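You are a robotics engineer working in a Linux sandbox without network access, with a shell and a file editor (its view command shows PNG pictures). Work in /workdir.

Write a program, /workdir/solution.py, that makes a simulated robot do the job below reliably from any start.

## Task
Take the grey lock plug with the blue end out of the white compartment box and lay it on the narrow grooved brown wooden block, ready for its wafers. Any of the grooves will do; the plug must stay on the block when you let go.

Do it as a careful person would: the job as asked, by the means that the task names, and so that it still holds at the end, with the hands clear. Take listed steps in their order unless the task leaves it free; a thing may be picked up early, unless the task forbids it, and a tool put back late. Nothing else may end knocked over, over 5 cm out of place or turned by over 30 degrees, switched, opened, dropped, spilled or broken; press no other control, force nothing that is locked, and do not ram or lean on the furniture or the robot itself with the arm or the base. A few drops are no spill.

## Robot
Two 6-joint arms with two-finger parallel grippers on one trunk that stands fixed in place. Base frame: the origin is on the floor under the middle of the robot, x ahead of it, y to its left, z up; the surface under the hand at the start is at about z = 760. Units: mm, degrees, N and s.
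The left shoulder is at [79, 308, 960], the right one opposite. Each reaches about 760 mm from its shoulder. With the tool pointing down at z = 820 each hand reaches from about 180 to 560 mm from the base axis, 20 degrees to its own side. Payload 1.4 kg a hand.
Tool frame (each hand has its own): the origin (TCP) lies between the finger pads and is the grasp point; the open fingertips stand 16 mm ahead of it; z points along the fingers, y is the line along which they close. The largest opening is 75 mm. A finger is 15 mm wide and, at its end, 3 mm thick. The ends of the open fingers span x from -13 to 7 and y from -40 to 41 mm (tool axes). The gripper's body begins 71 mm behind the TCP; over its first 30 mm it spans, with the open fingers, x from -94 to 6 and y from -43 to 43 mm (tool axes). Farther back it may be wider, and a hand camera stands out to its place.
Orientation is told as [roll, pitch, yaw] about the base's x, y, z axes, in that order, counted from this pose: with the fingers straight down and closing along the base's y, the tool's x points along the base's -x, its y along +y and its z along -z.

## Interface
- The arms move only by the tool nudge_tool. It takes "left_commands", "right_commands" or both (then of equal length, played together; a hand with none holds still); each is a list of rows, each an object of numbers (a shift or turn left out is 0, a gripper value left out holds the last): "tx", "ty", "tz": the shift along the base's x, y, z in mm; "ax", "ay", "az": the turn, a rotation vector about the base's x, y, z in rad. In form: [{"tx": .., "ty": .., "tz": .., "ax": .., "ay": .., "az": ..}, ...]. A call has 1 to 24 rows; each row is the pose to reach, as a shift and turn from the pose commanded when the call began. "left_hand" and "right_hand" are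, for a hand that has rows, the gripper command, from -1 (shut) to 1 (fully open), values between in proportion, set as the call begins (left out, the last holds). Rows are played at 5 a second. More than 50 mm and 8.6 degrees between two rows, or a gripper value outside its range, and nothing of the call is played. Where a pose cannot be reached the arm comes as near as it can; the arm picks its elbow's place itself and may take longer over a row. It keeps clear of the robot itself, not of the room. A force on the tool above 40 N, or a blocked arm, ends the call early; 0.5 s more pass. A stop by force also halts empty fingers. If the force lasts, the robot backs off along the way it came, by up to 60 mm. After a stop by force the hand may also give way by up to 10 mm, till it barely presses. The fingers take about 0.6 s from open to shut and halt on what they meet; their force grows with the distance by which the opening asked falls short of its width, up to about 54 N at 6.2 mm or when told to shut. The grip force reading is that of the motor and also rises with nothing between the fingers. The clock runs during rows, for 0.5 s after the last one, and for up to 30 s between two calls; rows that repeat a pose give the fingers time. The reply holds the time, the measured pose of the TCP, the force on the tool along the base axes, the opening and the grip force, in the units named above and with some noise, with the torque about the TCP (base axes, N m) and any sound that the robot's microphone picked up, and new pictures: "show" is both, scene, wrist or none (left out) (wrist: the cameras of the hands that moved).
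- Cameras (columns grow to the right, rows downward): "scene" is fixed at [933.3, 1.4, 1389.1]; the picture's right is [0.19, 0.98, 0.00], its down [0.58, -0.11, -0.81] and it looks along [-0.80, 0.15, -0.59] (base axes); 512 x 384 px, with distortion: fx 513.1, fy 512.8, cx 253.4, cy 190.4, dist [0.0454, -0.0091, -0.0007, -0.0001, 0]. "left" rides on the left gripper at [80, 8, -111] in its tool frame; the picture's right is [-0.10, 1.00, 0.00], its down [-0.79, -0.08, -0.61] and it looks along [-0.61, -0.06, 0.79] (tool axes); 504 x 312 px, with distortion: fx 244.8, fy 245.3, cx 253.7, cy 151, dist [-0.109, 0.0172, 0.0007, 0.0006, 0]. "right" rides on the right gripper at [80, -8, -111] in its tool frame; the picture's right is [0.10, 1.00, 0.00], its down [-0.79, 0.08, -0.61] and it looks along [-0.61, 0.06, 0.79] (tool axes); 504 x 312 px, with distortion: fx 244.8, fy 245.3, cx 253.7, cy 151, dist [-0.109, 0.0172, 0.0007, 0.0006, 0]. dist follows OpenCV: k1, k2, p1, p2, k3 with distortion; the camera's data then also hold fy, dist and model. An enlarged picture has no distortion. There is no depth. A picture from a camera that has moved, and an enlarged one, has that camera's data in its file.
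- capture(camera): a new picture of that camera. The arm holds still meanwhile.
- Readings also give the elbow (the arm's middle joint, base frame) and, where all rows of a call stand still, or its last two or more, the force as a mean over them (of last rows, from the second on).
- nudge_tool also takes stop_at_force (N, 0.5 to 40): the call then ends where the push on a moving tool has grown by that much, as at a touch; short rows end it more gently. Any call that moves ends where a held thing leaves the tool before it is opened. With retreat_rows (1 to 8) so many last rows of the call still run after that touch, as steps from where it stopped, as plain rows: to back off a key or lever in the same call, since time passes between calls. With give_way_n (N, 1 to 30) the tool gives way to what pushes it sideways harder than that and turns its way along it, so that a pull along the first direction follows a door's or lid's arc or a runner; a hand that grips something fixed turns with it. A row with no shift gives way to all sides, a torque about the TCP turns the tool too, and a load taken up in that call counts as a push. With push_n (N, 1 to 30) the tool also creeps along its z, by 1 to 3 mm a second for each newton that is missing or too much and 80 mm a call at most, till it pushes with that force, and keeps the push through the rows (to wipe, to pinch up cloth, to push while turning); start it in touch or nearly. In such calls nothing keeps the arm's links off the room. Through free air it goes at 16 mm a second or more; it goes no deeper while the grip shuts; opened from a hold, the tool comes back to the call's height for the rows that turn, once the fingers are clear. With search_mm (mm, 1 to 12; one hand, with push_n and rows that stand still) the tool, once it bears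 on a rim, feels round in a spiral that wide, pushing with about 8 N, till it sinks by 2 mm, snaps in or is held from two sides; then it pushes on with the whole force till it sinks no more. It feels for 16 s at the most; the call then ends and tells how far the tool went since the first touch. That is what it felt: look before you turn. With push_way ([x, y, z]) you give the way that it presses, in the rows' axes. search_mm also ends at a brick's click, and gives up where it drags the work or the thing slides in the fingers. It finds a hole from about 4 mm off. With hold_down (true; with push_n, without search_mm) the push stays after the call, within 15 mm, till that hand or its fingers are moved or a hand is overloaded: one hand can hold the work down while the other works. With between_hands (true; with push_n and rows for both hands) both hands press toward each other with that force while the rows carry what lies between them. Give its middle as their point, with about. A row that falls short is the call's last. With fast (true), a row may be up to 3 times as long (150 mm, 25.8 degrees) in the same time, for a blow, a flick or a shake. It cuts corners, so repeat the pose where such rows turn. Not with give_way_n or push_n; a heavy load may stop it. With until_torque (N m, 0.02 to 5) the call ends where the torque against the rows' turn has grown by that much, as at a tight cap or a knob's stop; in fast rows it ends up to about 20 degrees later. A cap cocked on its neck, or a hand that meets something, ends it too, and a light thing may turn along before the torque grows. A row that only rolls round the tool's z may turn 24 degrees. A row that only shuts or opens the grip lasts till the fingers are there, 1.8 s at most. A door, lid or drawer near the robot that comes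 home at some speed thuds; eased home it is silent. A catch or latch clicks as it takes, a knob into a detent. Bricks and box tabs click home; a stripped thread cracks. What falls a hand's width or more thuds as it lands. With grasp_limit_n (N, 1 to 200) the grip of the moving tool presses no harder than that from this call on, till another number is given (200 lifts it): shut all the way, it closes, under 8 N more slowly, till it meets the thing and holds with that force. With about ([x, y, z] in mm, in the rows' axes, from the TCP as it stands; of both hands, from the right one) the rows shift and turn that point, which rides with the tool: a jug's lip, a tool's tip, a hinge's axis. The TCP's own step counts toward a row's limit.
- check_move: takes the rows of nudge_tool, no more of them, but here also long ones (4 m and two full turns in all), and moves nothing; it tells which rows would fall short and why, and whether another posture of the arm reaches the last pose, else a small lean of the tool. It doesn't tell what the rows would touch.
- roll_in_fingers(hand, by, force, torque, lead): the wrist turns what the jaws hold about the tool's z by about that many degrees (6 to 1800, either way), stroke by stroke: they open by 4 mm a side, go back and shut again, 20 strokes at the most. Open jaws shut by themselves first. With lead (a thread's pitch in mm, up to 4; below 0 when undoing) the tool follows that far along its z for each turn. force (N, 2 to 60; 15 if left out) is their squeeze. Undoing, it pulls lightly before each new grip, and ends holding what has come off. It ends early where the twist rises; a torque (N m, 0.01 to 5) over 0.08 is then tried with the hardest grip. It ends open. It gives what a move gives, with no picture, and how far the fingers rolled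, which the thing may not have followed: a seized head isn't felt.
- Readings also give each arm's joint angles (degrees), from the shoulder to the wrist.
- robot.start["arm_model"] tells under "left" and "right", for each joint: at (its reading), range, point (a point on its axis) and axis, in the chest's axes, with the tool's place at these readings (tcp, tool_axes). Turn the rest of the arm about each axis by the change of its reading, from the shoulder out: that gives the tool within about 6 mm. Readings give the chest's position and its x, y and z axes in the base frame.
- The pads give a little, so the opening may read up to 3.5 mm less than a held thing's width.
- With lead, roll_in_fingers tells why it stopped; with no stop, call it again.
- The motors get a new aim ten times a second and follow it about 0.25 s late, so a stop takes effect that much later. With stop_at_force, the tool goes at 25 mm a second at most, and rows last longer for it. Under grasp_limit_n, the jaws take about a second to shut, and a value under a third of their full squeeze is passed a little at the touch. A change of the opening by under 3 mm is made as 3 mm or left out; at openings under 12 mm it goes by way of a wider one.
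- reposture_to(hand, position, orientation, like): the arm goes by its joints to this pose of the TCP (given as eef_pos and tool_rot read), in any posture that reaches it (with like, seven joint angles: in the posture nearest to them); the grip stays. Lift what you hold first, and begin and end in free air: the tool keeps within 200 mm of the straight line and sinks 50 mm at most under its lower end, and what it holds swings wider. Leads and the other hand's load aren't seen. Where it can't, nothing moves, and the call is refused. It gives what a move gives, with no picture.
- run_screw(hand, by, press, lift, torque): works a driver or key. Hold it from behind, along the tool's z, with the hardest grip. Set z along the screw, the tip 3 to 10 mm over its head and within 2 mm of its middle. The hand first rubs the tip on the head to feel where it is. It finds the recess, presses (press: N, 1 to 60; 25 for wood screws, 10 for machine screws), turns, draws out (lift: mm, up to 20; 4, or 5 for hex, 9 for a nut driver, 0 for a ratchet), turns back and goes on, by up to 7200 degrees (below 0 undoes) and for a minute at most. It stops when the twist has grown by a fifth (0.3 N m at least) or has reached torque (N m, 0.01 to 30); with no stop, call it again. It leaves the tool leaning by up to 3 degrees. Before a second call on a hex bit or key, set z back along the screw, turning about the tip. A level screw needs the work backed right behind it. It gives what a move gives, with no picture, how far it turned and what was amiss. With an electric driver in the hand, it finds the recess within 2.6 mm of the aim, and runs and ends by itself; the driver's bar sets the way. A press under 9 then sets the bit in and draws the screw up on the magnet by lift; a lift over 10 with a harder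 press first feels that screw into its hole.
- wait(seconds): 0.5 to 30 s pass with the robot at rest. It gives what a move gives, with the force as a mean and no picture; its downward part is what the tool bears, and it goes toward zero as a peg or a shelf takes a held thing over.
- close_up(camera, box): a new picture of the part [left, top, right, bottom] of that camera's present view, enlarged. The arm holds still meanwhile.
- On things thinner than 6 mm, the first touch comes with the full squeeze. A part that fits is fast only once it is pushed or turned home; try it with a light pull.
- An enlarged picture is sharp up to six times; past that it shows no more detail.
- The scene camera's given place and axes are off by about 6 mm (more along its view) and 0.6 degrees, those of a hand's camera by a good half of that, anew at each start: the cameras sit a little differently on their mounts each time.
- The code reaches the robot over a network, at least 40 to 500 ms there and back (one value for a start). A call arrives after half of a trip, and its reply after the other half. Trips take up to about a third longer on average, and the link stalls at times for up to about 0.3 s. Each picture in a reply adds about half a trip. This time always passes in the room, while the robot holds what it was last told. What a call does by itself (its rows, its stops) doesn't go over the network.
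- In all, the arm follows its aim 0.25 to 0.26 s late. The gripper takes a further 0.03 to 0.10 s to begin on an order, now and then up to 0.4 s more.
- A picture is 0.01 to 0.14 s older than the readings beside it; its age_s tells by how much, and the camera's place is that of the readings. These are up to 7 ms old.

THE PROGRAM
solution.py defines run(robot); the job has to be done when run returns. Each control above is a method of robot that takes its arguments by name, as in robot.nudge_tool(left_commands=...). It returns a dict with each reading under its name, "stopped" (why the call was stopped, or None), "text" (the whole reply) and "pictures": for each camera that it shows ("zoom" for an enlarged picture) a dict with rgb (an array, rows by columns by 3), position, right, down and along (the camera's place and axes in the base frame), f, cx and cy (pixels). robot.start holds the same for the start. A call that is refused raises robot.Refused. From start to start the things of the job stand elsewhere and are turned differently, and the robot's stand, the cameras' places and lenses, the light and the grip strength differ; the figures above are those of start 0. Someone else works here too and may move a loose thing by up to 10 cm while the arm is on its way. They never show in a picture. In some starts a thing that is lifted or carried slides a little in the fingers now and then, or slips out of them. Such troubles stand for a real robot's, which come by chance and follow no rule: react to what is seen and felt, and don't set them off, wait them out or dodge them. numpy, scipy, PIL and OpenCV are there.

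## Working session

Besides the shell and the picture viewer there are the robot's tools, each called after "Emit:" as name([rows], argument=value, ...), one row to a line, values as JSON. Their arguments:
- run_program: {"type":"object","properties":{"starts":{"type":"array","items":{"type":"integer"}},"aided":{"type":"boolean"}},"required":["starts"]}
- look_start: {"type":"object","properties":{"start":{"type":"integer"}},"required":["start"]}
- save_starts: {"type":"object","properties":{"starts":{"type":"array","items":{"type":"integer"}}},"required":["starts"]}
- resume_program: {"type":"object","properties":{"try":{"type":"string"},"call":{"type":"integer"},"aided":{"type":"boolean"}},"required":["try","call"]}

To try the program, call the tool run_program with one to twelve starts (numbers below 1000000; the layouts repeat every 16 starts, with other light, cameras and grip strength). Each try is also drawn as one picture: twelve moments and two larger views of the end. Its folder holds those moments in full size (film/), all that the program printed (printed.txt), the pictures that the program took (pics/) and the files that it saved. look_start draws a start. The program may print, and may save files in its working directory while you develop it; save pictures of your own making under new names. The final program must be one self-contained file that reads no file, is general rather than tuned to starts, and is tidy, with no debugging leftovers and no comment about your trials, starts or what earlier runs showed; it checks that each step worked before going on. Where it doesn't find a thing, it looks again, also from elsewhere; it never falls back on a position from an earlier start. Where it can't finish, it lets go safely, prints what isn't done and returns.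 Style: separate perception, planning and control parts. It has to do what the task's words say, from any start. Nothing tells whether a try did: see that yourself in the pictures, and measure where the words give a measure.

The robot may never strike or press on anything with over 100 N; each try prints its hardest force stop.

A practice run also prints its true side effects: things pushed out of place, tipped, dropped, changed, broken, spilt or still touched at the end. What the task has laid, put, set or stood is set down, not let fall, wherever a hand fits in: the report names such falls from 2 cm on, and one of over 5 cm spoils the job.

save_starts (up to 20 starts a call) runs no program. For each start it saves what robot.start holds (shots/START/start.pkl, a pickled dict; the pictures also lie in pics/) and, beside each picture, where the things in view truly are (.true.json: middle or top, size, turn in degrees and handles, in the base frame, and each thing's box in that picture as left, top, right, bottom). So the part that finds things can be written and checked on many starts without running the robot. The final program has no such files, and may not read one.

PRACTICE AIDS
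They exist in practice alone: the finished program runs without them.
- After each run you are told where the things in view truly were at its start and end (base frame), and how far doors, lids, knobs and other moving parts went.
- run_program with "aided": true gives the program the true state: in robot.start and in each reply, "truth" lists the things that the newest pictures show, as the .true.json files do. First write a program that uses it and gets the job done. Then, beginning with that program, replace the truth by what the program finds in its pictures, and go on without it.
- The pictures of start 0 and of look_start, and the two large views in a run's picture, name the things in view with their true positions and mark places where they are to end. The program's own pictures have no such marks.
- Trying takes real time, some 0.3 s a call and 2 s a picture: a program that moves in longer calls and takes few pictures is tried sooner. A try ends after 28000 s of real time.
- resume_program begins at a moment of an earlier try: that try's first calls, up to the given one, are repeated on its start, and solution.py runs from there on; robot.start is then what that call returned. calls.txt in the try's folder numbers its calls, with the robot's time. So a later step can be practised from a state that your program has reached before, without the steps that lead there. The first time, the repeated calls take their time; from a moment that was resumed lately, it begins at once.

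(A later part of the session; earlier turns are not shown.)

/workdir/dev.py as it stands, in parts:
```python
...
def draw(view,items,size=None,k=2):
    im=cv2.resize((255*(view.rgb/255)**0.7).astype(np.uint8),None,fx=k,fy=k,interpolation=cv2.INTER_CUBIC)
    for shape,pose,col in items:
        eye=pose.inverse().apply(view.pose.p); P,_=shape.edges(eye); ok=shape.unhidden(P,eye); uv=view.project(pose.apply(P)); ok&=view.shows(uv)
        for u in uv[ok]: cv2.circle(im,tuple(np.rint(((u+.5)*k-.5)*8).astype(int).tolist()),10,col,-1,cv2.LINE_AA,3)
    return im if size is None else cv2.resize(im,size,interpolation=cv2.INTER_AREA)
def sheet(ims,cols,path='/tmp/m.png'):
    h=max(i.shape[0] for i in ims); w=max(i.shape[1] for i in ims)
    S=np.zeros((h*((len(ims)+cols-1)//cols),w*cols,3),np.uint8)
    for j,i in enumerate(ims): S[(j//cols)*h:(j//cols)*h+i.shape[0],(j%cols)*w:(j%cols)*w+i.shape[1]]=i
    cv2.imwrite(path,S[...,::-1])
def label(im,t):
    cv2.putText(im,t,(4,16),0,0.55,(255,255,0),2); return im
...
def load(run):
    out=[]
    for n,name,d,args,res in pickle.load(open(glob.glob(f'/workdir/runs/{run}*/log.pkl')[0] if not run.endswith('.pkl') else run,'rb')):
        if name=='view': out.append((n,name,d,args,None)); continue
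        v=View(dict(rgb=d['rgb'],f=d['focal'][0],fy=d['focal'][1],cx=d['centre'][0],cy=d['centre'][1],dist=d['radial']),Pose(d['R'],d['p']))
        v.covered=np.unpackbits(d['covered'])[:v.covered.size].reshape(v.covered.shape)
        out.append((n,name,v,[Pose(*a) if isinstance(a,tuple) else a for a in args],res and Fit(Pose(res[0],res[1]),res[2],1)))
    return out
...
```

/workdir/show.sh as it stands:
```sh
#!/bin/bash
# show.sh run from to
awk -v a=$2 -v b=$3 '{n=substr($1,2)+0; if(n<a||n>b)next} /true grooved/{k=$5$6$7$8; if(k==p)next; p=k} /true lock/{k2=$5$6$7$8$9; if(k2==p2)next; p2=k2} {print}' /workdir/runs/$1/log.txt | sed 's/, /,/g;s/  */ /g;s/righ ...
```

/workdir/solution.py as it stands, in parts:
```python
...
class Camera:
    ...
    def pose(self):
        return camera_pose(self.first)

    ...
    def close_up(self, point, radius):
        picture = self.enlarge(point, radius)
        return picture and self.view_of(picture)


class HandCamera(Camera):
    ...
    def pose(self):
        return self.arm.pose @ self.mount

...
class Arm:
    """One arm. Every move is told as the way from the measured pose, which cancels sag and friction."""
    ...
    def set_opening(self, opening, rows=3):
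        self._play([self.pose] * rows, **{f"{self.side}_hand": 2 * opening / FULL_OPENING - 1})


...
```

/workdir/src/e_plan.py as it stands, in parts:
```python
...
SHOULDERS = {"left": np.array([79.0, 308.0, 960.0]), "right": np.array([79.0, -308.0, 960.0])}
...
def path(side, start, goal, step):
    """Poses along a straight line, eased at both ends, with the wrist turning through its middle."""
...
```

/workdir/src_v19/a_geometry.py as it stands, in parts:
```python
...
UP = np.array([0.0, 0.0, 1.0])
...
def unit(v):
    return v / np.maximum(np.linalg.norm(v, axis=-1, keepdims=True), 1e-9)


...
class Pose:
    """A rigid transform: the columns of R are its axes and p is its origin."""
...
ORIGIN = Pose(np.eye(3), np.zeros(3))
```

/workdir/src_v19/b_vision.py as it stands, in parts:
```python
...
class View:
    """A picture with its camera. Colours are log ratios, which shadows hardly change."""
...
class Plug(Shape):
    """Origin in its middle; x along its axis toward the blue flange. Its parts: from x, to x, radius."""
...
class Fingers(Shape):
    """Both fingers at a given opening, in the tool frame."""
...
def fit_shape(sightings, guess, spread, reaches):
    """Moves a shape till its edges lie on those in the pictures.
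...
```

```bash
cd /workdir && ./show.sh 021_start18 26 74; echo; grep -E "true grooved" runs/016_start28/log.txt | awk '{k=$5$6$7$8; if(k!=p)print; p=k}' | head; echo;  grep -E "true grooved" runs/014_start30/log.txt | awk '{k=$5$6$7$8; if(k!=p)print; p=k}' | head
```

```text
[26] mv r n=1 d=[0.0,0.0,7.2] -> [408.7,27.9,786.0] [7.6,-11.5,-45.2] F[0.6,-0.1,2.7] o=40.9 g=0.0 
[26] touch error -0.74
[26] grasp miss [0.3,-0.2,-0.6]
[27] mv r n=5 d=[0.0,0.0,0.0] {'': -1.0} -> [408.2,27.8,785.7] [7.6,-11.5,-45.0] F[2.3,1.8,3.3] o=32.3 g=60.2 
[27] held [-1.5,0.0,13.9] [-168.1,0.0,90.0]
[28] mv r n=3 d=[4.9,5.0,32.1] -> [407.6,28.2,800.2] [7.2,-11.5,-44.6] F[-0.1,-0.3,-2.5] o=32.3 g=60.0 
[28] INJECT drop low [407.6,28.2,800.2] [172.8,11.5,135.4]
[29] mv r n=2 d=[0.0,0.0,0.0] {'': -0.013333333333333308} -> [409.4,29.7,803.5] [7.9,-11.4,-44.8] F[0.8,1.2,-1.6] o=37.4 g=0.0 
[30] mv r n=4 d=[0.0,0.0,0.0] {'': -1} -> [409.2,29.6,805.1] [7.8,-11.4,-44.8] F[0.3,0.1,-2.0] o=0.0 g=41.9 
[30] SETBACK injected slip
[31] mv r n=3 d=[0.0,0.0,0.0] {'': 0.09333333333333327} -> [409.7,30.7,806.1] [8.0,-11.4,-44.8] F[1.4,0.7,-1.0] o=40.9 g=0.0 
[32] mv r n=5 d=[0.0,0.0,43.9] -> [409.1,29.5,845.8] [7.7,-11.4,-44.8] F[0.9,0.8,-1.8] o=40.9 g=0.0 
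[33] mv r n=2 d=[0.0,0.0,4.2] -> [409.3,29.5,850.7] [7.6,-11.3,-44.8] F[-0.4,0.3,-2.1] o=40.9 g=0.1 
[34] true lock plug [416.0,14.0,770.0] -135.0 3
[34] true grooved block [356.0,-123.0,769.0] 52.0 0
[34] plug fit 0.77 1.00 [416.6,28.5,774.1] [-0.7,-7.3,46.4]
[35] chk every row is in reach
[35] grip Grip(side=-90,lean=12.0,pitch=0)
[36] mv r n=1 d=[3.0,0.6,-0.3] -> [413.2,30.2,854.9] [8.1,-12.2,-45.3] F[-3.4,-4.0,-1.2] o=40.9 g=0.1 
[37] mv r n=3 d=[0.0,0.0,0.0] {'': 0.09333333333333327} -> [413.1,30.5,856.0] [8.1,-12.2,-45.3] F[-0.9,-2.3,-1.2] o=40.9 g=0.1 
[38] plug fit 0.78 1.00 [416.5,29.3,773.5] [0.4,-7.4,46.7]
[39] chk every row is in reach
[40] mv r n=3 d=[-0.9,-0.1,-24.4] -> [415.1,32.2,842.3] [8.5,-11.9,-45.1] F[0.0,0.3,1.9] o=40.9 g=0.1 
[41] plug fit 0.77 1.00 [416.5,27.6,772.9] [-0.7,-7.2,46.4]
[42] chk every row is in reach
[43] mv r n=4 d=[-3.1,-3.1,-34.2] -> [411.5,29.5,808.7] [7.4,-12.3,-45.2] F[0.7,-0.1,1.2] o=40.9 g=0.0 
[44] plug fit 0.75 1.00 [414.0,27.3,772.7] [0.3,-7.9,46.9]
[45] mv r n=5 d=[-1.9,-1.2,-19.9] -> [409.3,28.4,790.3] [7.2,-12.1,-44.8] F[-0.4,0.7,3.5] o=40.9 g=0.1 
[45] first miss [0.5,0.6,-4.7]
[46] mv r n=3 d=[0.0,0.0,-7.0] -> [409.2,28.6,785.5] [7.1,-12.1,-44.8] F[0.6,0.0,5.2] o=40.9 g=0.4 
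[47] mv r n=3 d=[0.0,0.0,-7.0] -> [409.2,28.6,785.0] [7.1,-12.1,-44.8] F[-1.2,-1.8,6.6] o=40.9 g=0.6 
[48] mv r n=1 d=[0.0,0.0,8.7] -> [409.2,28.7,785.8] [7.2,-12.1,-44.8] F[0.6,-1.2,3.4] o=40.9 g=0.4 
[48] touch error -0.63
[48] grasp miss [0.8,0.5,-0.8]
[49] mv r n=5 d=[0.0,0.0,0.0] {'': -1.0} -> [404.4,23.9,784.2] [5.9,-12.2,-43.9] F[0.5,0.1,5.0] o=8.6 g=60.4 
[50] mv r n=3 d=[0.0,0.0,0.0] {'': 0.09333333333333327} -> [412.6,32.7,786.6] [8.8,-12.2,-45.1] F[0.6,0.3,3.6] o=40.7 g=0.1 
[50] SETBACK the fingers missed the plug
[51] mv r n=7 d=[0.0,0.0,63.4] -> [404.7,25.0,829.6] [5.8,-12.0,-44.4] F[-2.0,-2.4,-2.1] o=40.7 g=0.0 
[52] mv r n=3 d=[0.0,0.0,20.4] -> [406.2,25.4,850.4] [5.9,-12.0,-44.5] F[-1.4,-1.0,-3.5] o=40.7 g=0.0 
[53] true lock plug [397.0,26.0,770.0] -52.0 3
[53] plug None
[56] plug fit 0.76 1.00 [404.2,27.8,782.9] [-0.3,-3.7,126.0]
[57] plug fit 0.76 1.00 [403.9,27.6,782.5] [-0.3,-3.8,126.1]
[58] chk every row is in reach
[59] mv r n=19 d=[-28.2,-25.0,40.2] -> [381.0,3.1,900.8] [1.1,-5.4,45.4] F[-8.1,-9.1,-1.7] o=40.7 g=0.0 
[60] plug fit 0.76 1.00 [395.9,41.1,773.1] [0.7,-2.9,129.0]
[61] plug fit 0.75 1.00 [395.9,41.1,773.2] [-0.3,-3.0,129.1]
[62] chk every row is in reach
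[62] grip Grip(side=-90,lean=12.0,pitch=0)
[63] mv r n=3 d=[12.8,35.7,-50.6] -> [396.0,39.9,855.8] [3.2,-12.9,39.1] F[4.0,3.0,1.3] o=40.7 g=0.1 
[64] mv r n=3 d=[0.0,0.0,0.0] {'': 0.09333333333333327} -> [395.9,39.9,855.5] [3.2,-12.8,39.1] F[0.7,0.2,0.5] o=40.7 g=0.0 
[65] plug fit 0.79 1.00 [395.3,40.5,772.3] [-0.3,-2.6,128.5]
[66] chk every row is in reach
[67] mv r n=3 d=[-2.7,-1.8,-24.9] -> [390.5,38.9,829.8] [3.1,-12.1,37.8] F[1.4,1.6,1.6] o=40.7 g=0.2 
[68] plug fit 0.79 1.00 [394.2,39.1,772.4] [-0.3,-2.7,128.3]
[69] chk every row is in reach
[70] mv r n=3 d=[1.6,-1.9,-21.9] -> [390.8,38.7,826.1] [3.1,-12.9,37.6] F[-4.2,-6.2,7.0] o=40.7 g=0.0 
[71] plug fit 0.80 1.00 [394.5,38.4,771.1] [-0.3,-2.6,128.2]
[72] mv r n=5 d=[1.5,-2.1,-19.9] -> [392.1,37.3,824.8] [3.8,-13.0,37.4] F[2.4,1.4,16.0] o=40.5 g=0.0 
[72] SETBACK something is in the way of the hand
[73] mv r n=4 d=[4.7,5.2,35.2] -> [396.4,40.4,828.0] [3.3,-14.2,37.5] F[2.6,2.4,1.8] o=40.7 g=0.1 
[74] mv r n=3 d=[0.0,0.0,22.0] -> [395.7,39.0,837.7] [3.2,-13.4,37.5] F[2.5,1.5,-0.4] o=40.7 g=0.1 

[1]     true grooved block [217.0, -59.0, 769.0] -47.0 0

[1]     true grooved block [202.0, -106.0, 771.0] -32.0 7
```

```bash
cd /workdir && python - <<'EOF'
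from dev import *
L=[l for l in load('021_start18') if l[1]=='plug' and 30<=l[0]<=72]
ims=[label(draw(v,[(Plug(),r.pose,(0,255,0))] if r else [],(420,260)),f"{n} {name}") for n,name,v,a,r in L]
sheet(ims[:12],3)
print(len(ims))
EOF
```

```text
12
```

View /tmp/m.png

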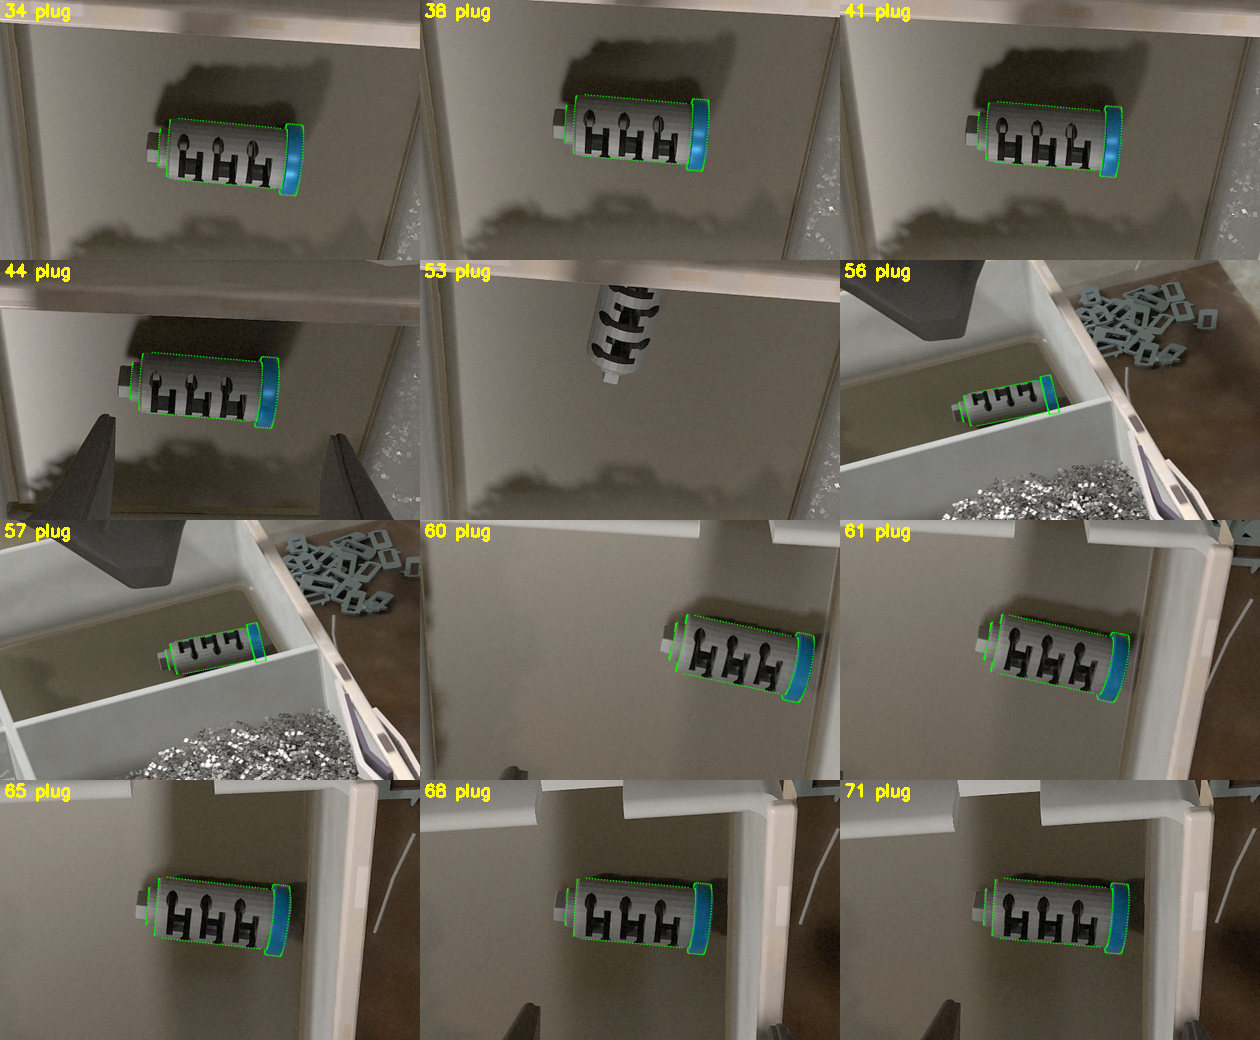

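```bash
cd /workdir && ./show.sh 021_start20 46 58 | grep -v "true gro"; python - <<'EOF'
import glob,re,numpy as np
from scipy.spatial.transform import Rotation as Ro
for d in sorted(glob.glob('/workdir/runs/01[89]*')+glob.glob('/workdir/runs/02*')):
    L=[l for l in open(d+'/log.txt') if ' mv ' in l]
    for a,b in zip(L,L[1:]):
        if "_hand': -1.0" in b:
            f=lambda l:[np.array(eval(x)) for x in re.findall(r'\[[^\]]+\]',l.split('->')[1])[:3]]
            (p,r,F),(q,s,G)=f(a),f(b)
            R=Ro.from_euler('z',r[2],degrees=True).as_matrix()
            print(d[-11:],((q-p)@R).round(1),'F',F[2],G[2],re.search(r'o=\S+',b).group(),end=' | ')
EOF
```

```text
[46] chk every row is in reach
[47] mv r n=4 d=[-2.4,-2.5,-36.2] -> [404.5,17.9,802.5] [4.6,-12.7,-42.1] F[-2.7,-2.1,1.1] o=41.1 g=0.0 
[48] true lock plug [415.0,12.0,770.0] -135.0 3
[48] plug fit 0.75 1.00 [410.5,16.9,770.9] [-0.7,-5.5,50.0]
[49] mv r n=4 d=[2.6,0.5,-16.2] -> [408.2,20.4,787.9] [5.9,-12.8,-41.4] F[1.1,1.5,1.9] o=41.1 g=0.0 
[49] first miss [0.1,-2.4,-4.1]
[50] mv r n=7 d=[-1.5,-1.9,-1.1] -> [406.8,19.1,790.3] [6.0,-12.8,-41.3] F[-2.2,-2.5,3.7] o=41.4 g=0.1 
[51] mv r n=3 d=[0.0,0.0,-7.0] -> [405.6,17.2,783.7] [5.5,-12.7,-41.2] F[1.1,2.5,2.7] o=41.4 g=0.3 
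[52] mv r n=3 d=[0.0,0.0,-7.0] -> [405.3,17.3,783.2] [5.5,-12.7,-41.1] F[-2.3,-2.8,6.8] o=41.4 g=0.2 
[53] mv r n=1 d=[0.0,0.0,6.9] -> [405.6,17.2,783.8] [5.5,-12.7,-41.1] F[-1.5,0.9,3.6] o=41.4 g=0.3 
[53] touch error -0.63
[53] grasp miss [-0.0,1.7,-0.6]
[54] mv r n=5 d=[0.0,0.0,0.0] {'': -1.0} -> [407.6,19.2,782.8] [6.3,-12.8,-41.2] F[-0.3,0.1,2.0] o=11.1 g=54.0 
[55] mv r n=3 d=[0.0,0.0,0.0] {'': 0.09333333333333327} -> [412.8,24.3,784.6] [8.0,-12.9,-41.7] F[-1.3,-0.4,3.3] o=41.1 g=0.1 
[55] SETBACK the fingers missed the plug
[56] mv r n=7 d=[5.0,4.9,75.4] -> [406.9,19.0,839.3] [6.1,-12.6,-41.2] F[0.1,-0.5,-1.7] o=41.1 g=0.1 
[57] mv r n=2 d=[0.0,0.0,10.7] -> [407.5,19.1,849.7] [6.1,-12.6,-41.2] F[-0.5,-1.0,-2.1] o=41.1 g=0.0 
[58] true lock plug [410.0,18.0,770.0] -42.0 3
[58] plug fit 0.68 1.00 [410.4,19.6,765.3] [0.4,-0.9,140.4]
018_start24 [ 0.2 -0.2  0.6] F 1.8 2.8 o=32.0 | 018_start28 [-0.1 -0.6 -0.5] F 3.4 3.3 o=32.2 | 018_start30 [ 0.2 -0.4 -0.3] F 2.6 2.7 o=32.2 | 018_start40 [-0.4 -0.  -0.2] F 3.2 3.3 o=32.2 | 018_start44 [-0.4 -0.4 -0.4] F 1.8 2.2 o=32.0 | 018_start46 [ 0.  -1.3 -0.4] F 2.8 1.9 o=32.2 | 019_start32 [-1.  -1.7 -0.2] F 3.3 2.0 o=32.2 | 019_start34 [-0.2 -1.1 -0.2] F 2.1 1.1 o=32.1 | 019_start35 [ 0.4 -0.2  0.3] F 2.6 4.4 o=32.1 | 019_start36 [ 0.8 -0.2 -0.1] F 2.5 2.7 o=32.4 | 019_start37 [-0.4 -0.9 -0.3] F 3.0 2.1 o=32.2 | 019_start38 [ 0.1 -0.2 -0.3] F 2.2 2.3 o=32.5 | 019_start39 [-0.2 -0.6 -0.1] F 3.3 2.2 o=32.3 | 019_start41 [-0.1 -0.2  0. ] F 2.6 2.5 o=32.2 | 019_start42 [-0.  -0.3 -0.3] F 2.2 1.3 o=32.4 | 019_start43 [ 0.2 -0.5 -0.2] F 1.9 2.2 o=32.2 | 020_start33 [-0.2 -0.4 -0.3] F 2.6 2.4 o=32.3 | 020_start45 [ 0.2 -0.8 -0.2] F 3.0 2.9 o=32.4 | 020_start47 [-0.9 -0.5  0.1] F 3.3 2.5 o=32.0 | 020_start48 [-0.8 -0.8 -0.2] F 1.9 2.3 o=32.0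 | 020_start56 [-0.3 -0.6 -0.2] F 3.6 1.5 o=32.2 | 020_start58 [ 0.1 -0.4 -0.1] F 1.8 1.9 o=32.2 | 020_start60 [-0.1 -0.9  0.1] F 2.5 1.7 o=32.3 | 020_start62 [ 0.2 -0.5 -0.4] F 2.6 3.5 o=32.0 | 021_start16 [ 0.  -0.4 -0.1] F 4.3 3.6 o=32.1 | 021_start18 [-0.3 -0.4 -0.3] F 2.7 3.3 o=32.3 | 021_start18 [-0.  -6.8 -1.6] F 3.4 5.0 o=8.6 | 021_start19 [-0.  -0.1 -0.1] F 2.4 3.0 o=32.0 | 021_start19 [ 0.5 -0.5 -1. ] F 13.0 12.7 o=32.0 | 021_start20 [ 0.1 -1.3 -0.4] F 3.2 1.6 o=32.2 | 021_start20 [ 0.2  2.8 -1. ] F 3.6 2.0 o=11.1 | 021_start20 [-0.2 -0.6 -0.2] F 2.0 1.7 o=32.2 | 021_start21 [-0.1 -0.2 -0.4] F 0.7 1.1 o=32.0 | 021_start22 [-0.4 -0.5 -0.5] F 1.6 2.1 o=32.2 | 021_start22 [ 0.1 -0.3 -0.1] F 1.0 0.9 o=32.0 | 021_start23 [-0.9 -0.8 -0.3] F 3.2 2.6 o=32.4 | 021_start23 [ 0.1 -0.1 -0.4] F 3.6 2.8 o=32.4 | 021_start25 [-0.2 -1.  -0.3] F 2.4 3.8 o=32.1 | 021_start25 [-0.3 -0.8 -0.3] F 2.7 3.1 o=32.1 | 
```

```bash
cd /workdir && sed -n 44,52p runs/021_start18/calls.txt | cut -c1-150; cat src/*.py > solution.py; cat >> solution.py <<'EOF'

def run(robot):
    arm=Arm(robot,'right')
    def shot(tag):
        r=robot.close_up(camera='right',box=[170,40,320,133]); print(tag,r['right_opening'] if 'right_opening' in r else '',[ (t['centre'],t['yaw'],t['tilt']) for t in r.get('truth') or [] if t['name']=='lock plug'])
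        cv2.imwrite(f'step_{tag}.png',r['pictures']['zoom']['rgb'][...,::-1])
    shot('a')
    for k,o in enumerate((37,33,29,0)):
        arm.set_opening(o,4); print(o,arm.opening,arm.pose.p.round(1)); shot('bcde'[k])
EOF
```

```text
44 45.1 s close_up
45 47.4 s nudge_tool
46 48.8 s nudge_tool
47 50.1 s nudge_tool
48 51.0 s nudge_tool
49 53.0 s nudge_tool
50 54.5 s nudge_tool
51 56.6 s nudge_tool
52 58.0 s nudge_tool
```

Emit:
resume_program(try="021_start18", call=48, aided=true)

```text
start 18: the program ran to its end; ended at 60 s after 9 calls; force stops 0; side effects: sorter is still touched; picture: runs/022_start18/film.png
truly, at the start (base frame, mm): lock plug middle [415.0, 12.0, 770.0], turned -135.0 degrees; grooved block middle [356.0, -123.0, 769.0], turned 52.0 degrees; key ring middle [348.0, -239.0, 781.0], turned to 17.8 degrees (shut -150.0, open 150.0); second key middle [372.0, -241.0, 779.0], turned to 1.8 degrees (shut -150.0, open 150.0); key pair middle [314.0, -228.0, 785.0], turned 156.0 degrees; key ring middle [341.0, -282.0, 788.0], turned to -6.8 degrees (shut -150.0, open 150.0); second key middle [317.0, -283.0, 794.0], turned to 47.5 degrees (shut -150.0, open 150.0); second key middle [327.0, -265.0, 784.0], turned to 19.4 degrees (shut -150.0, open 150.0); second key middle [390.0, -254.0, 775.0], turned to 39.9 degrees (shut -150.0, open 150.0); key pair middle [362.0, -311.0, 794.0], turned -53.0 degrees; second key middle [357.0, -222.0, 769.0], turned to 24.1 degrees (shut -150.0, open 150.0); key pair middle [349.0, -257.0, 777.0], turned 67.0 degrees; key ring middle [383.0, -275.0, 776.0], turned to -6.4 degrees (shut -150.0, open 150.0); key pair middle [329.0, -286.0, 789.0], turned 24.0 degrees; second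 key middle [349.0, -214.0, 763.0], turned to 32.5 degrees (shut -150.0, open 150.0); key pair middle [390.0, -269.0, 768.0], turned -38.0 degrees
truly, at the end (base frame, mm): lock plug middle [391.0, 14.0, 770.0], turned -2.0 degrees; grooved block middle [356.0, -123.0, 769.0], turned 52.0 degrees; high-window wafer middle [352.0, 27.0, 763.0], turned -136.0 degrees; high-window wafer middle [353.0, 38.0, 761.0], turned 136.0 degrees; high-window wafer middle [347.0, 30.0, 763.0], turned -161.0 degrees; high-window wafer middle [346.0, 20.0, 762.0], turned 60.0 degrees; high-window wafer middle [345.0, 37.0, 764.0], turned 103.0 degrees; high-window wafer middle [350.0, 53.0, 763.0], turned 16.0 degrees; high-window wafer middle [341.0, 29.0, 762.0], turned -107.0 degrees; high-window wafer middle [348.0, 54.0, 761.0], turned -87.0 degrees; high-window wafer middle [345.0, 46.0, 763.0], turned 0.0 degrees; high-window wafer middle [340.0, 42.0, 763.0], turned -98.0 degrees; high-window wafer middle [336.0, 29.0, 765.0], turned 43.0 degrees; high-window wafer middle [336.0, 36.0, 761.0], turned 170.0 degrees; high-window wafer middle [336.0, 22.0, 762.0], turned 83.0 degrees; high-window wafer middle [346.0, 60.0, 762.0], turned 0.0 degrees
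truly, parts that move: key ring turns from -150 (shut) to 150 (open) degrees: 17.8 at the start, 17.8 to 17.8 on the way, 17.8 at the end; second key turns from -150 (shut) to 150 (open) degrees: 1.8 at the start, 1.8 to 1.8 on the way, 1.8 at the end; key ring turns from -150 (shut) to 150 (open) degrees: -6.8 at the start, -6.8 to -6.8 on the way, -6.8 at the end; second key turns from -150 (shut) to 150 (open) degrees: 47.5 at the start, 47.5 to 47.5 on the way, 47.5 at the end; second key turns from -150 (shut) to 150 (open) degrees: 19.4 at the start, 19.4 to 19.4 on the way, 19.4 at the end; second key turns from -150 (shut) to 150 (open) degrees: 39.9 at the start, 39.9 to 39.9 on the way, 39.9 at the end; second key turns from -150 (shut) to 150 (open) degrees: 24.1 at the start, 24.1 to 24.1 on the way, 24.1 at the end; key ring turns from -150 (shut) to 150 (open) degrees: -6.4 at the start, -6.4 to -6.4 on the way, -6.4 at the end
a  [([410.0, 23.0, 770.0], -106.0, 43)]
37 37.0 [408.5  28.2 785.7]
b  [([411.0, 23.0, 770.0], -106.0, 30)]
33 33.0 [408.   27.8 785.6]
c  [([411.0, 23.0, 770.0], -103.0, 30)]
29 29.0 [409.8  29.  785.8]
d  [([411.0, 23.0, 770.0], -103.0, 30)]
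0 0.0 [411.3  30.6 784.6]
e  [([391.0, 14.0, 770.0], -2.0, 161)]
```

```bash
cd /workdir && python - <<'EOF'
from dev import *
ims=[label(cv2.cvtColor((255*(cv2.imread(f'runs/022_start18/step_{t}.png')/255)**0.6).astype(np.uint8),cv2.COLOR_BGR2RGB),t) for t in 'abcde']
sheet(ims,3)
EOF
```

```text
(no output)
```

View /tmp/m.png

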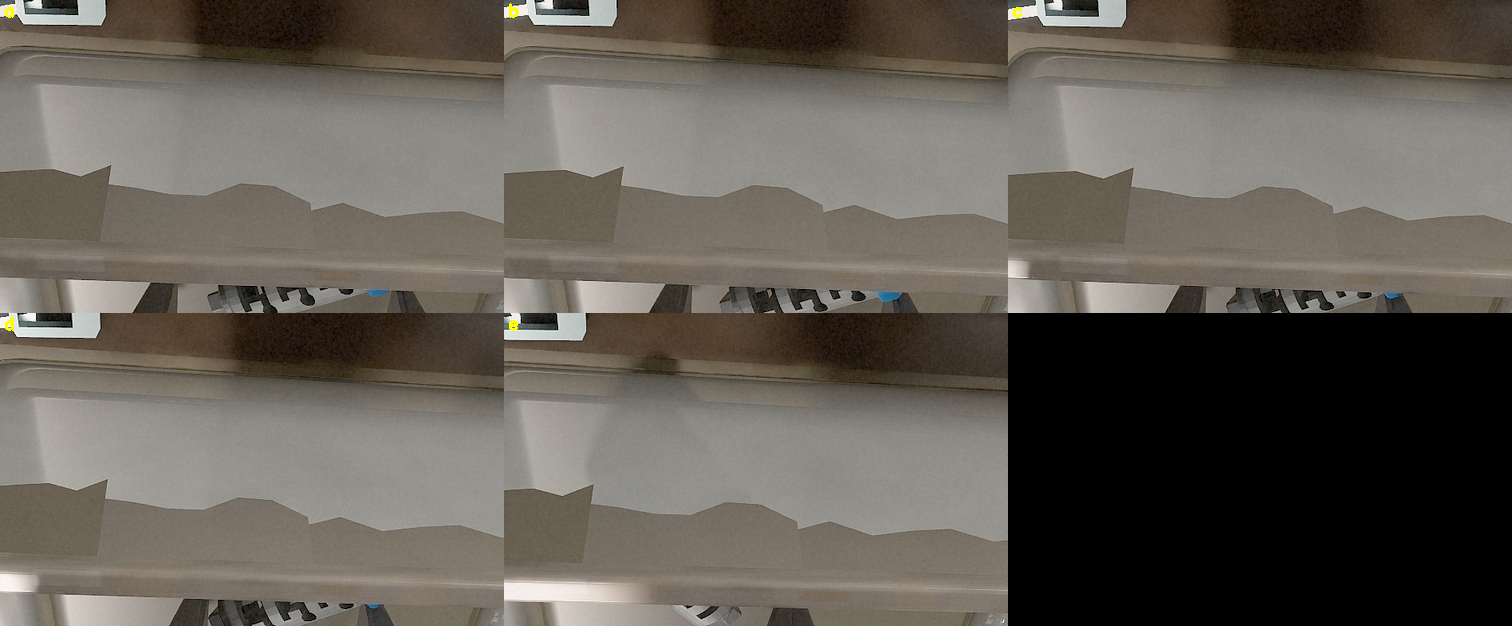

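```bash
cd /workdir && python - <<'EOF'
from dev import *
ims=[]
for run in('021_start18','021_start20'):
    L=load(run)
    for n,name,d,a,_ in L:
        if name=='view' and 38<a[4]<43 and n<50:
            tool=Pose(a[0],a[1]); mount=Pose(a[2],a[3])
            v=View(d,mount)
            res=[]
            for o in np.arange(36,46.1,1):
                f=fit_shape([(v,Fingers(o))],ORIGIN,(1.5,1.5,1.5,.1,.1,.1),(1.5,1,.6,.5))
                res.append((round(f.support,2),o,f.pose.p.round(1).tolist(),round(f.seen,2)))
            if max(res)[0]>0.3:
                print(run,n,a[4],tool.p[2].round(),max(res))
                ims.append(label(draw(v,[(Fingers(a[4]),ORIGIN,(0,255,0))],(600,372)),f"{run} {n}"))
sheet(ims[:6],2)
EOF
./show.sh 021_start18 14 26 | grep -v "true gro"
```

```text
021_start18 21 40.9 813.0 (0.8, np.float64(42.0), [-1.4, 0.2, 2.6], np.float64(0.5))
021_start18 44 40.9 809.0 (0.82, np.float64(41.0), [-0.1, 0.1, 0.3], np.float64(0.59))
021_start20 17 41.1 830.0 (0.65, np.float64(42.0), [0.0, 0.1, 0.1], np.float64(0.19))
021_start20 20 41.1 816.0 (0.81, np.float64(41.0), [-0.1, 0.1, 0.3], np.float64(0.44))
021_start20 34 41.1 851.0 (0.85, np.float64(42.0), [-1.0, -0.1, 1.2], np.float64(1.0))
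021_start20 35 41.1 851.0 (0.85, np.float64(42.0), [-1.0, -0.2, 1.3], np.float64(1.0))
021_start20 36 41.1 851.0 (0.84, np.float64(42.0), [-1.2, -0.0, 1.8], np.float64(0.91))
021_start20 37 41.1 851.0 (0.85, np.float64(41.0), [0.4, -0.1, -0.8], np.float64(1.0))
021_start20 48 41.1 803.0 (0.87, np.float64(42.0), [-1.1, 0.1, 2.0], np.float64(0.59))
[14] mv r n=1 d=[-8.2,2.3,0.0] -> [409.8,24.5,845.1] [5.6,-11.8,-45.3] F[7.6,7.2,0.9] o=40.9 g=0.2 
[15] true lock plug [415.0,12.0,770.0] -135.0 3
[15] plug fit 0.76 1.00 [414.4,27.6,773.9] [0.4,-6.8,46.1]
[16] chk every row is in reach
[17] mv r n=2 d=[0.4,4.0,-12.6] -> [412.6,29.3,839.6] [7.5,-11.7,-45.6] F[2.4,2.3,0.4] o=40.9 g=0.1 
[18] plug fit 0.76 1.00 [414.0,27.3,773.6] [0.4,-7.0,46.2]
[19] chk every row is in reach
[20] mv r n=4 d=[-2.9,-0.5,-30.9] -> [411.4,31.0,813.1] [7.9,-11.6,-45.5] F[1.2,-1.1,1.4] o=40.9 g=0.1 
[21] plug fit 0.75 1.00 [412.6,26.1,773.2] [0.3,-7.1,46.5]
[22] mv r n=6 d=[-3.0,-3.4,-5.0] -> [407.4,27.7,804.4] [7.6,-11.6,-45.3] F[1.0,0.3,1.9] o=40.9 g=0.1 
[23] mv r n=4 d=[1.4,-0.2,-15.3] -> [408.0,28.4,792.2] [7.6,-11.5,-45.3] F[-0.8,-0.6,0.7] o=40.9 g=0.0 
[23] first miss [1.2,-0.1,-6.1]
[24] mv r n=3 d=[0.0,0.0,-7.0] -> [408.6,28.0,785.9] [7.6,-11.5,-45.3] F[-2.4,-2.4,2.9] o=40.9 g=0.0 
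[25] mv r n=3 d=[0.0,0.0,-7.0] -> [408.4,28.2,785.4] [7.6,-11.5,-45.2] F[-0.1,-0.7,4.3] o=40.9 g=0.3 
[26] mv r n=1 d=[0.0,0.0,7.2] -> [408.7,27.9,786.0] [7.6,-11.5,-45.2] F[0.6,-0.1,2.7] o=40.9 g=0.0 
[26] touch error -0.74
[26] grasp miss [0.3,-0.2,-0.6]
```

View /tmp/m.png

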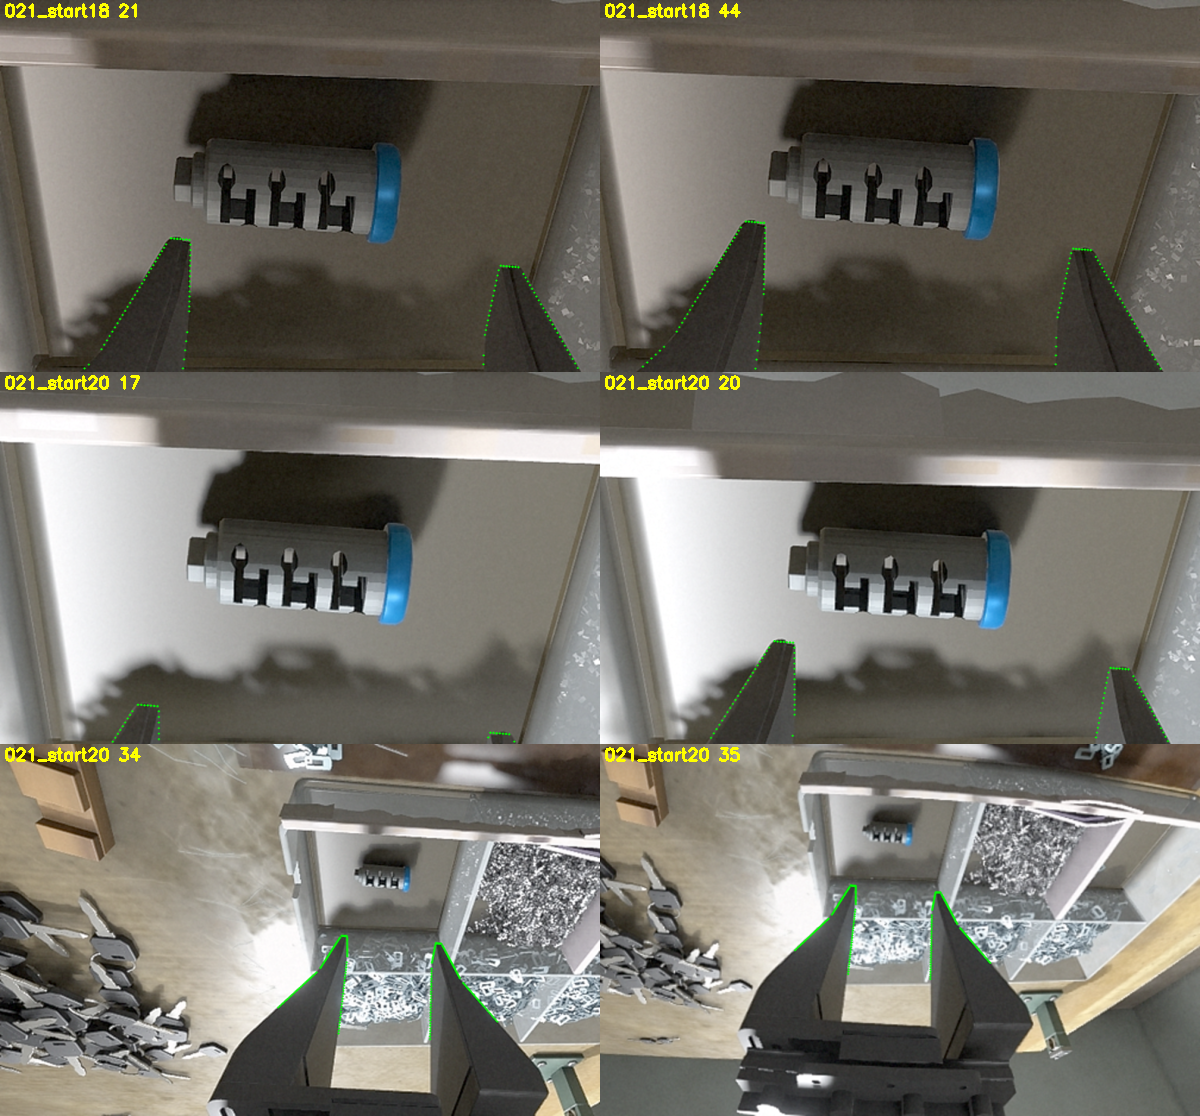

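```bash
cd /workdir && cat > /tmp/drift.py <<'EOF'
import sys; sys.path.insert(0,'/workdir')
from dev import *
rows={'plug':[],'block':[]}
for d in sorted(glob.glob('/workdir/runs/01[89]*')+glob.glob('/workdir/runs/02[01]*')):
    L=pickle.load(open(d+'/log.pkl','rb')); tool=None; prev={}
    for n,name,v,a,res in L:
        if name=='view': tool=Pose(a[0],a[1]); mount=a[3]; op=a[4]; continue
        if name in rows and res and tool is not None and abs(v['p'][2]-1389)>100:
            P=Pose(res[0],res[1])
            if name in prev:
                t0,P0,m0,n0=prev[name]; dt=tool.p-t0.p
                if dt[2]<-12 and np.hypot(*dt[:2])<12 and np.allclose(m0,mount) and np.linalg.norm(P.p-P0.p)<9 and n-n0<5:
                    out=unit((tool.p-SHOULDERS['right'])*(1,1,0)); tan=np.cross(UP,out)
                    if name=='plug':
                        ax=unit(P.R[:,0]*(1,1,0)); tilt=np.degrees(np.arcsin(P0.R[2,0]))-2.6
                        rows[name].append((dt[2],-tilt,(P.p-P0.p)@ax,0,(P.p-P0.p)@np.cross(UP,ax),(P.p-P0.p)[2],tool.p[2]-P.p[2],dt@ax))
                    else:
                        up=P0.R[:,2]
                        rows[name].append((dt[2],np.degrees(up@out),(P.p-P0.p)@out,np.degrees(up@tan),(P.p-P0.p)@tan,(P.p-P0.p)[2],tool.p[2]-P.p[2],dt@out))
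            prev[name]=(tool,P,mount,n)
for k,R in rows.items():
    R=np.array(R); print(k,len(R),'mean',R.mean(0).round(2),'sd',R.std(0).round(2))
    for nm,(i,j) in dict(radial=(1,2),tan=(3,4)).items():
        X=np.c_[-R[:,0]*np.radians(R[:,i]),R[:,0]/25]
        for XX in (X[:,:1],X[:,1:],X,np.c_[X,R[:,7]]):
            c=np.linalg.lstsq(XX,R[:,j],rcond=None)[0]; print('  ',nm,c.round(2),'res',(R[:,j]-XX@c).std().round(2))
    np.save('/tmp/drift_'+k,R)
EOF
python /tmp/drift.py
```

```text
plug 80 mean [-20.29  -1.75  -0.12   0.    -0.25  -0.31  51.14   0.65] sd [ 7.19  2.03  0.76  0.    1.1   0.61 11.34  2.44]
   radial [0.52] res 0.55
   radial [0.05] res 0.77
   radial [ 0.73 -0.42] res 0.49
   radial [ 0.73 -0.42 -0.01] res 0.49
   tan [0.] res 1.1
   tan [0.15] res 1.11
   tan [0.   0.15] res 1.11
   tan [ 0.    0.13 -0.07] res 1.1
block 30 mean [-2.583e+01  5.000e-02 -3.000e-02 -1.320e+00 -7.000e-02 -7.400e-01
  4.251e+01  2.590e+00] sd [5.55 2.42 1.06 2.62 0.9  0.71 2.6  2.43]
   radial [0.83] res 0.51
   radial [0.02] res 1.06
   radial [0.83 0.04] res 0.51
   radial [ 0.8  -0.06 -0.04] res 0.51
   tan [0.49] res 0.6
   tan [0.05] res 0.9
   tan [ 0.58 -0.27] res 0.59
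   tan [ 0.57 -0.38 -0.05] res 0.58
```

```bash
cd /workdir && for d in runs/01[89]* runs/02[01]*; do grep -B1 "first miss" $d/log.txt | grep -v '^--' | paste - - | sed -E 's/.*n=([0-9]+) d=(\[[^]]*\]).*-> (\[[^]]*\]).* F(\[[^]]*\]).*first miss/n\1 d\2 \3 F\4 miss/; s/, /,/g' | sed "s/^/${d:5} /;s/_start/_/"; done; ./show.sh 020_start45 14 26
```

```text
018_24 n7 d[-0.4,-1.7,-25.9] [449.3,57.2,798.1] F[-0.5,0.9,0.7] miss [-2.1,-2.6,-13.4]
018_28 n6 d[-0.7,-1.9,-21.4] [411.1,19.0,786.4] F[0.1,0.8,1.9] miss [0.7,-1.2,-3.4]
018_30 n5 d[0.1,-1.0,-18.6] [444.5,-11.0,789.0] F[-2.9,-0.8,1.0] miss [0.0,0.3,-2.9]
018_40 n5 d[-1.0,0.2,-19.3] [446.9,55.4,792.0] F[-9.9,-7.7,1.6] miss [-0.5,0.0,-6.9]
018_44 n5 d[-1.7,-1.0,-19.3] [410.1,17.4,784.1] F[3.4,3.3,0.3] miss [-0.8,0.0,-1.6]
018_46 n6 d[-0.4,-0.1,-23.5] [447.4,-11.3,788.8] F[-0.3,0.0,1.8] miss [-0.6,-1.2,-3.0]
019_32 n5 d[-0.8,-2.0,-17.7] [368.3,-10.6,788.0] F[0.3,0.8,1.5] miss [0.2,0.5,-3.1]
019_34 n5 d[1.1,-0.6,-19.6] [410.1,27.2,787.4] F[3.3,3.2,0.3] miss [0.3,-0.4,-1.4]
019_35 n6 d[-2.4,-1.0,-22.7] [411.0,23.0,790.8] F[1.0,0.7,2.2] miss [0.8,-1.3,-6.9]
019_36 n5 d[1.1,-0.1,-19.2] [409.8,17.6,786.2] F[0.7,1.2,1.4] miss [-0.5,-1.6,-3.1]
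019_37 n5 d[-1.3,-0.2,-20.6] [416.2,25.2,799.6] F[-6.4,-5.8,1.7] miss [-0.5,-4.2,-13.8]
019_38 n5 d[-0.8,0.8,-18.7] [443.9,-27.4,782.1] F[-0.3,0.7,0.4] miss [0.2,1.3,-2.8]
019_39 n5 d[1.5,0.1,-16.7] [411.8,12.6,786.5] F[2.6,2.2,0.9] miss [-0.9,0.6,-3.6]
019_41 n5 d[0.4,0.7,-17.4] [411.4,16.6,785.1] F[-4.7,-4.4,1.8] miss [-0.3,0.8,-1.9]
019_42 n6 d[0.8,-1.1,-23.9] [448.4,51.0,785.0] F[1.7,1.9,0.5] miss [1.1,-1.8,-3.7]
019_43 n5 d[-0.3,0.9,-19.8] [376.7,-23.3,783.3] F[0.8,0.1,1.8] miss [-0.5,-0.1,-3.0]
020_33 n7 d[0.6,-3.5,-28.9] [447.3,48.5,791.4] F[2.6,2.5,1.0] miss [1.5,-3.4,-10.0]
020_45 n7 d[0.0,-1.5,-25.9] [448.4,56.1,795.7] F[-0.1,0.9,1.4] miss [0.8,-4.8,-12.3]
020_47 n6 d[-1.5,-0.9,-22.2] [449.2,-22.2,784.2] F[1.4,-0.1,1.7] miss [0.5,-2.0,-2.6]
020_48 n5 d[1.6,1.3,-18.2] [370.6,-11.9,786.5] F[-0.1,1.6,2.1] miss [-1.0,0.3,-1.9]
020_56 n5 d[-0.2,-0.6,-18.1] [442.3,57.8,786.8] F[-0.3,-0.5,1.6] miss [1.0,0.4,-2.1]
020_58 n5 d[-0.6,2.1,-18.7] [449.2,47.4,783.8] F[-1.2,-1.4,0.9] miss [-1.0,-0.6,-1.7]
020_60 n5 d[1.6,0.3,-18.3] [407.6,21.1,785.6] F[0.2,1.1,1.3] miss [0.7,-0.4,-3.2]
020_62 n5 d[-0.6,0.3,-19.3] [444.5,-13.8,786.6] F[-5.2,-3.0,1.8] miss [0.1,2.0,-1.0]
021_16 n5 d[0.3,-2.4,-20.6] [368.8,-12.5,786.5] F[0.8,1.2,0.4] miss [-0.1,1.4,-2.0]
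021_18 n4 d[1.4,-0.2,-15.3] [408.0,28.4,792.2] F[-0.8,-0.6,0.7] miss [1.2,-0.1,-6.1]
021_18 n5 d[-1.9,-1.2,-19.9] [409.3,28.4,790.3] F[-0.4,0.7,3.5] miss [0.5,0.6,-4.7]
021_19 n5 d[-1.7,-0.6,-19.6] [409.9,18.6,784.6] F[2.4,1.5,2.2] miss [1.0,1.9,-0.7]
021_19 n5 d[-1.5,-0.2,-19.7] [361.2,-33.9,790.4] F[-3.0,-2.1,6.4] miss [3.6,0.1,-9.7]
021_19 n5 d[-0.9,2.1,-19.8] [364.3,-36.3,791.1] F[-5.7,-5.7,6.3] miss [3.0,1.6,-10.7]
021_19 n5 d[-0.3,0.3,-18.4] [366.2,-31.0,797.0] F[1.1,0.6,9.9] miss [-2.0,0.8,-16.6]
021_20 n6 d[-0.4,-1.0,-21.8] [409.0,17.4,787.2] F[-1.0,0.2,1.8] miss [-0.3,-0.6,-3.5]
021_20 n4 d[2.6,0.5,-16.2] [408.2,20.4,787.9] F[1.1,1.5,1.9] miss [0.1,-2.4,-4.1]
021_20 n5 d[0.7,-2.1,-17.3] [407.1,18.2,787.7] F[0.1,0.9,1.5] miss [0.4,-0.7,-3.0]
021_21 n6 d[-1.2,-1.2,-22.8] [411.3,23.1,789.5] F[-2.5,-1.9,1.4] miss [0.5,0.1,-3.8]
021_22 n5 d[-0.7,0.9,-19.0] [444.0,-28.5,781.2] F[-1.8,-0.4,1.3] miss [0.1,1.5,-2.2]
021_22 n7 d[0.6,-0.1,-26.8] [389.4,-69.1,804.9] F[-5.1,-3.9,20.2] miss [0.3,-0.5,-29.3]
021_22 n6 d[2.0,-0.2,-23.7] [387.3,-67.9,800.3] F[-7.4,-4.8,14.0] miss [1.5,0.3,-24.6]
021_22 n5 d[1.4,1.3,-19.2] [389.8,-70.6,776.7] F[-6.1,-3.9,0.7] miss [-0.2,1.3,-1.0]
021_23 n5 d[0.0,0.1,-19.3] [412.7,15.7,784.5] F[0.2,0.9,1.2] miss [-1.2,-1.6,-2.8]
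021_23 n5 d[-1.5,-0.9,-20.2] [410.9,17.3,783.2] F[-1.9,-2.3,0.8] miss [0.3,2.1,-1.5]
021_25 n5 d[-2.0,-0.3,-19.5] [410.8,14.8,784.4] F[-3.2,-1.5,1.1] miss [-1.6,3.0,-0.9]
021_25 n7 d[-1.0,-1.5,-26.2] [409.5,15.5,787.5] F[2.2,4.2,1.3] miss [-0.5,-0.4,-3.4]
[14] mv r n=3 d=[-0.5,1.2,-25.3] -> [446.3,47.1,818.6] [3.4,-12.6,-46.1] F[8.4,7.0,-0.2] o=40.8 g=0.2 
[15] plug fit 0.73 1.00 [449.3,50.6,771.1] [-0.6,-5.8,46.2]
[16] mv r n=1 d=[-1.3,5.9,0.0] -> [446.4,51.7,818.0] [5.9,-12.6,-45.4] F[7.5,6.3,-0.4] o=40.8 g=0.1 
[17] plug fit 0.73 1.00 [448.9,51.2,771.0] [0.5,-5.2,46.0]
[18] chk every row is in reach
[19] mv r n=2 d=[-1.3,1.5,-11.9] -> [445.1,54.1,812.1] [6.2,-11.7,-45.2] F[-4.6,-4.7,0.4] o=40.8 g=0.1 
[20] plug fit 0.72 1.00 [449.1,50.5,770.5] [0.4,-5.5,46.3]
[21] mv r n=7 d=[0.0,-1.5,-25.9] -> [448.4,56.1,795.7] [6.9,-11.7,-45.0] F[-0.1,0.9,1.4] o=40.8 g=0.0 
[21] first miss [0.8,-4.8,-12.3]
[22] mv r n=6 d=[-2.8,-4.0,-9.3] -> [443.8,52.0,787.4] [5.6,-11.4,-44.8] F[-0.2,-0.6,1.6] o=40.8 g=0.2 
[23] mv r n=3 d=[0.0,0.0,-7.0] -> [443.8,52.3,783.7] [5.5,-11.4,-44.8] F[2.1,2.3,3.8] o=40.8 g=0.3 
[24] mv r n=3 d=[0.0,0.0,-7.0] -> [443.7,52.3,783.2] [5.5,-11.4,-44.7] F[-1.9,-0.8,5.3] o=41.2 g=0.3 
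[25] mv r n=1 d=[0.0,0.0,9.8] -> [443.5,52.3,783.8] [5.5,-11.3,-44.7] F[0.1,-0.7,3.0] o=40.8 g=0.1 
[25] touch error -0.25
[25] grasp miss [1.6,1.3,-0.6]
[26] mv r n=5 d=[0.0,0.0,0.0] {'': -1.0} -> [443.1,51.6,783.6] [5.3,-11.3,-44.6] F[-1.7,-1.3,2.9] o=32.4 g=51.4 
[26] held [-2.3,0.0,14.3] [-168.3,0.0,90.0]
```

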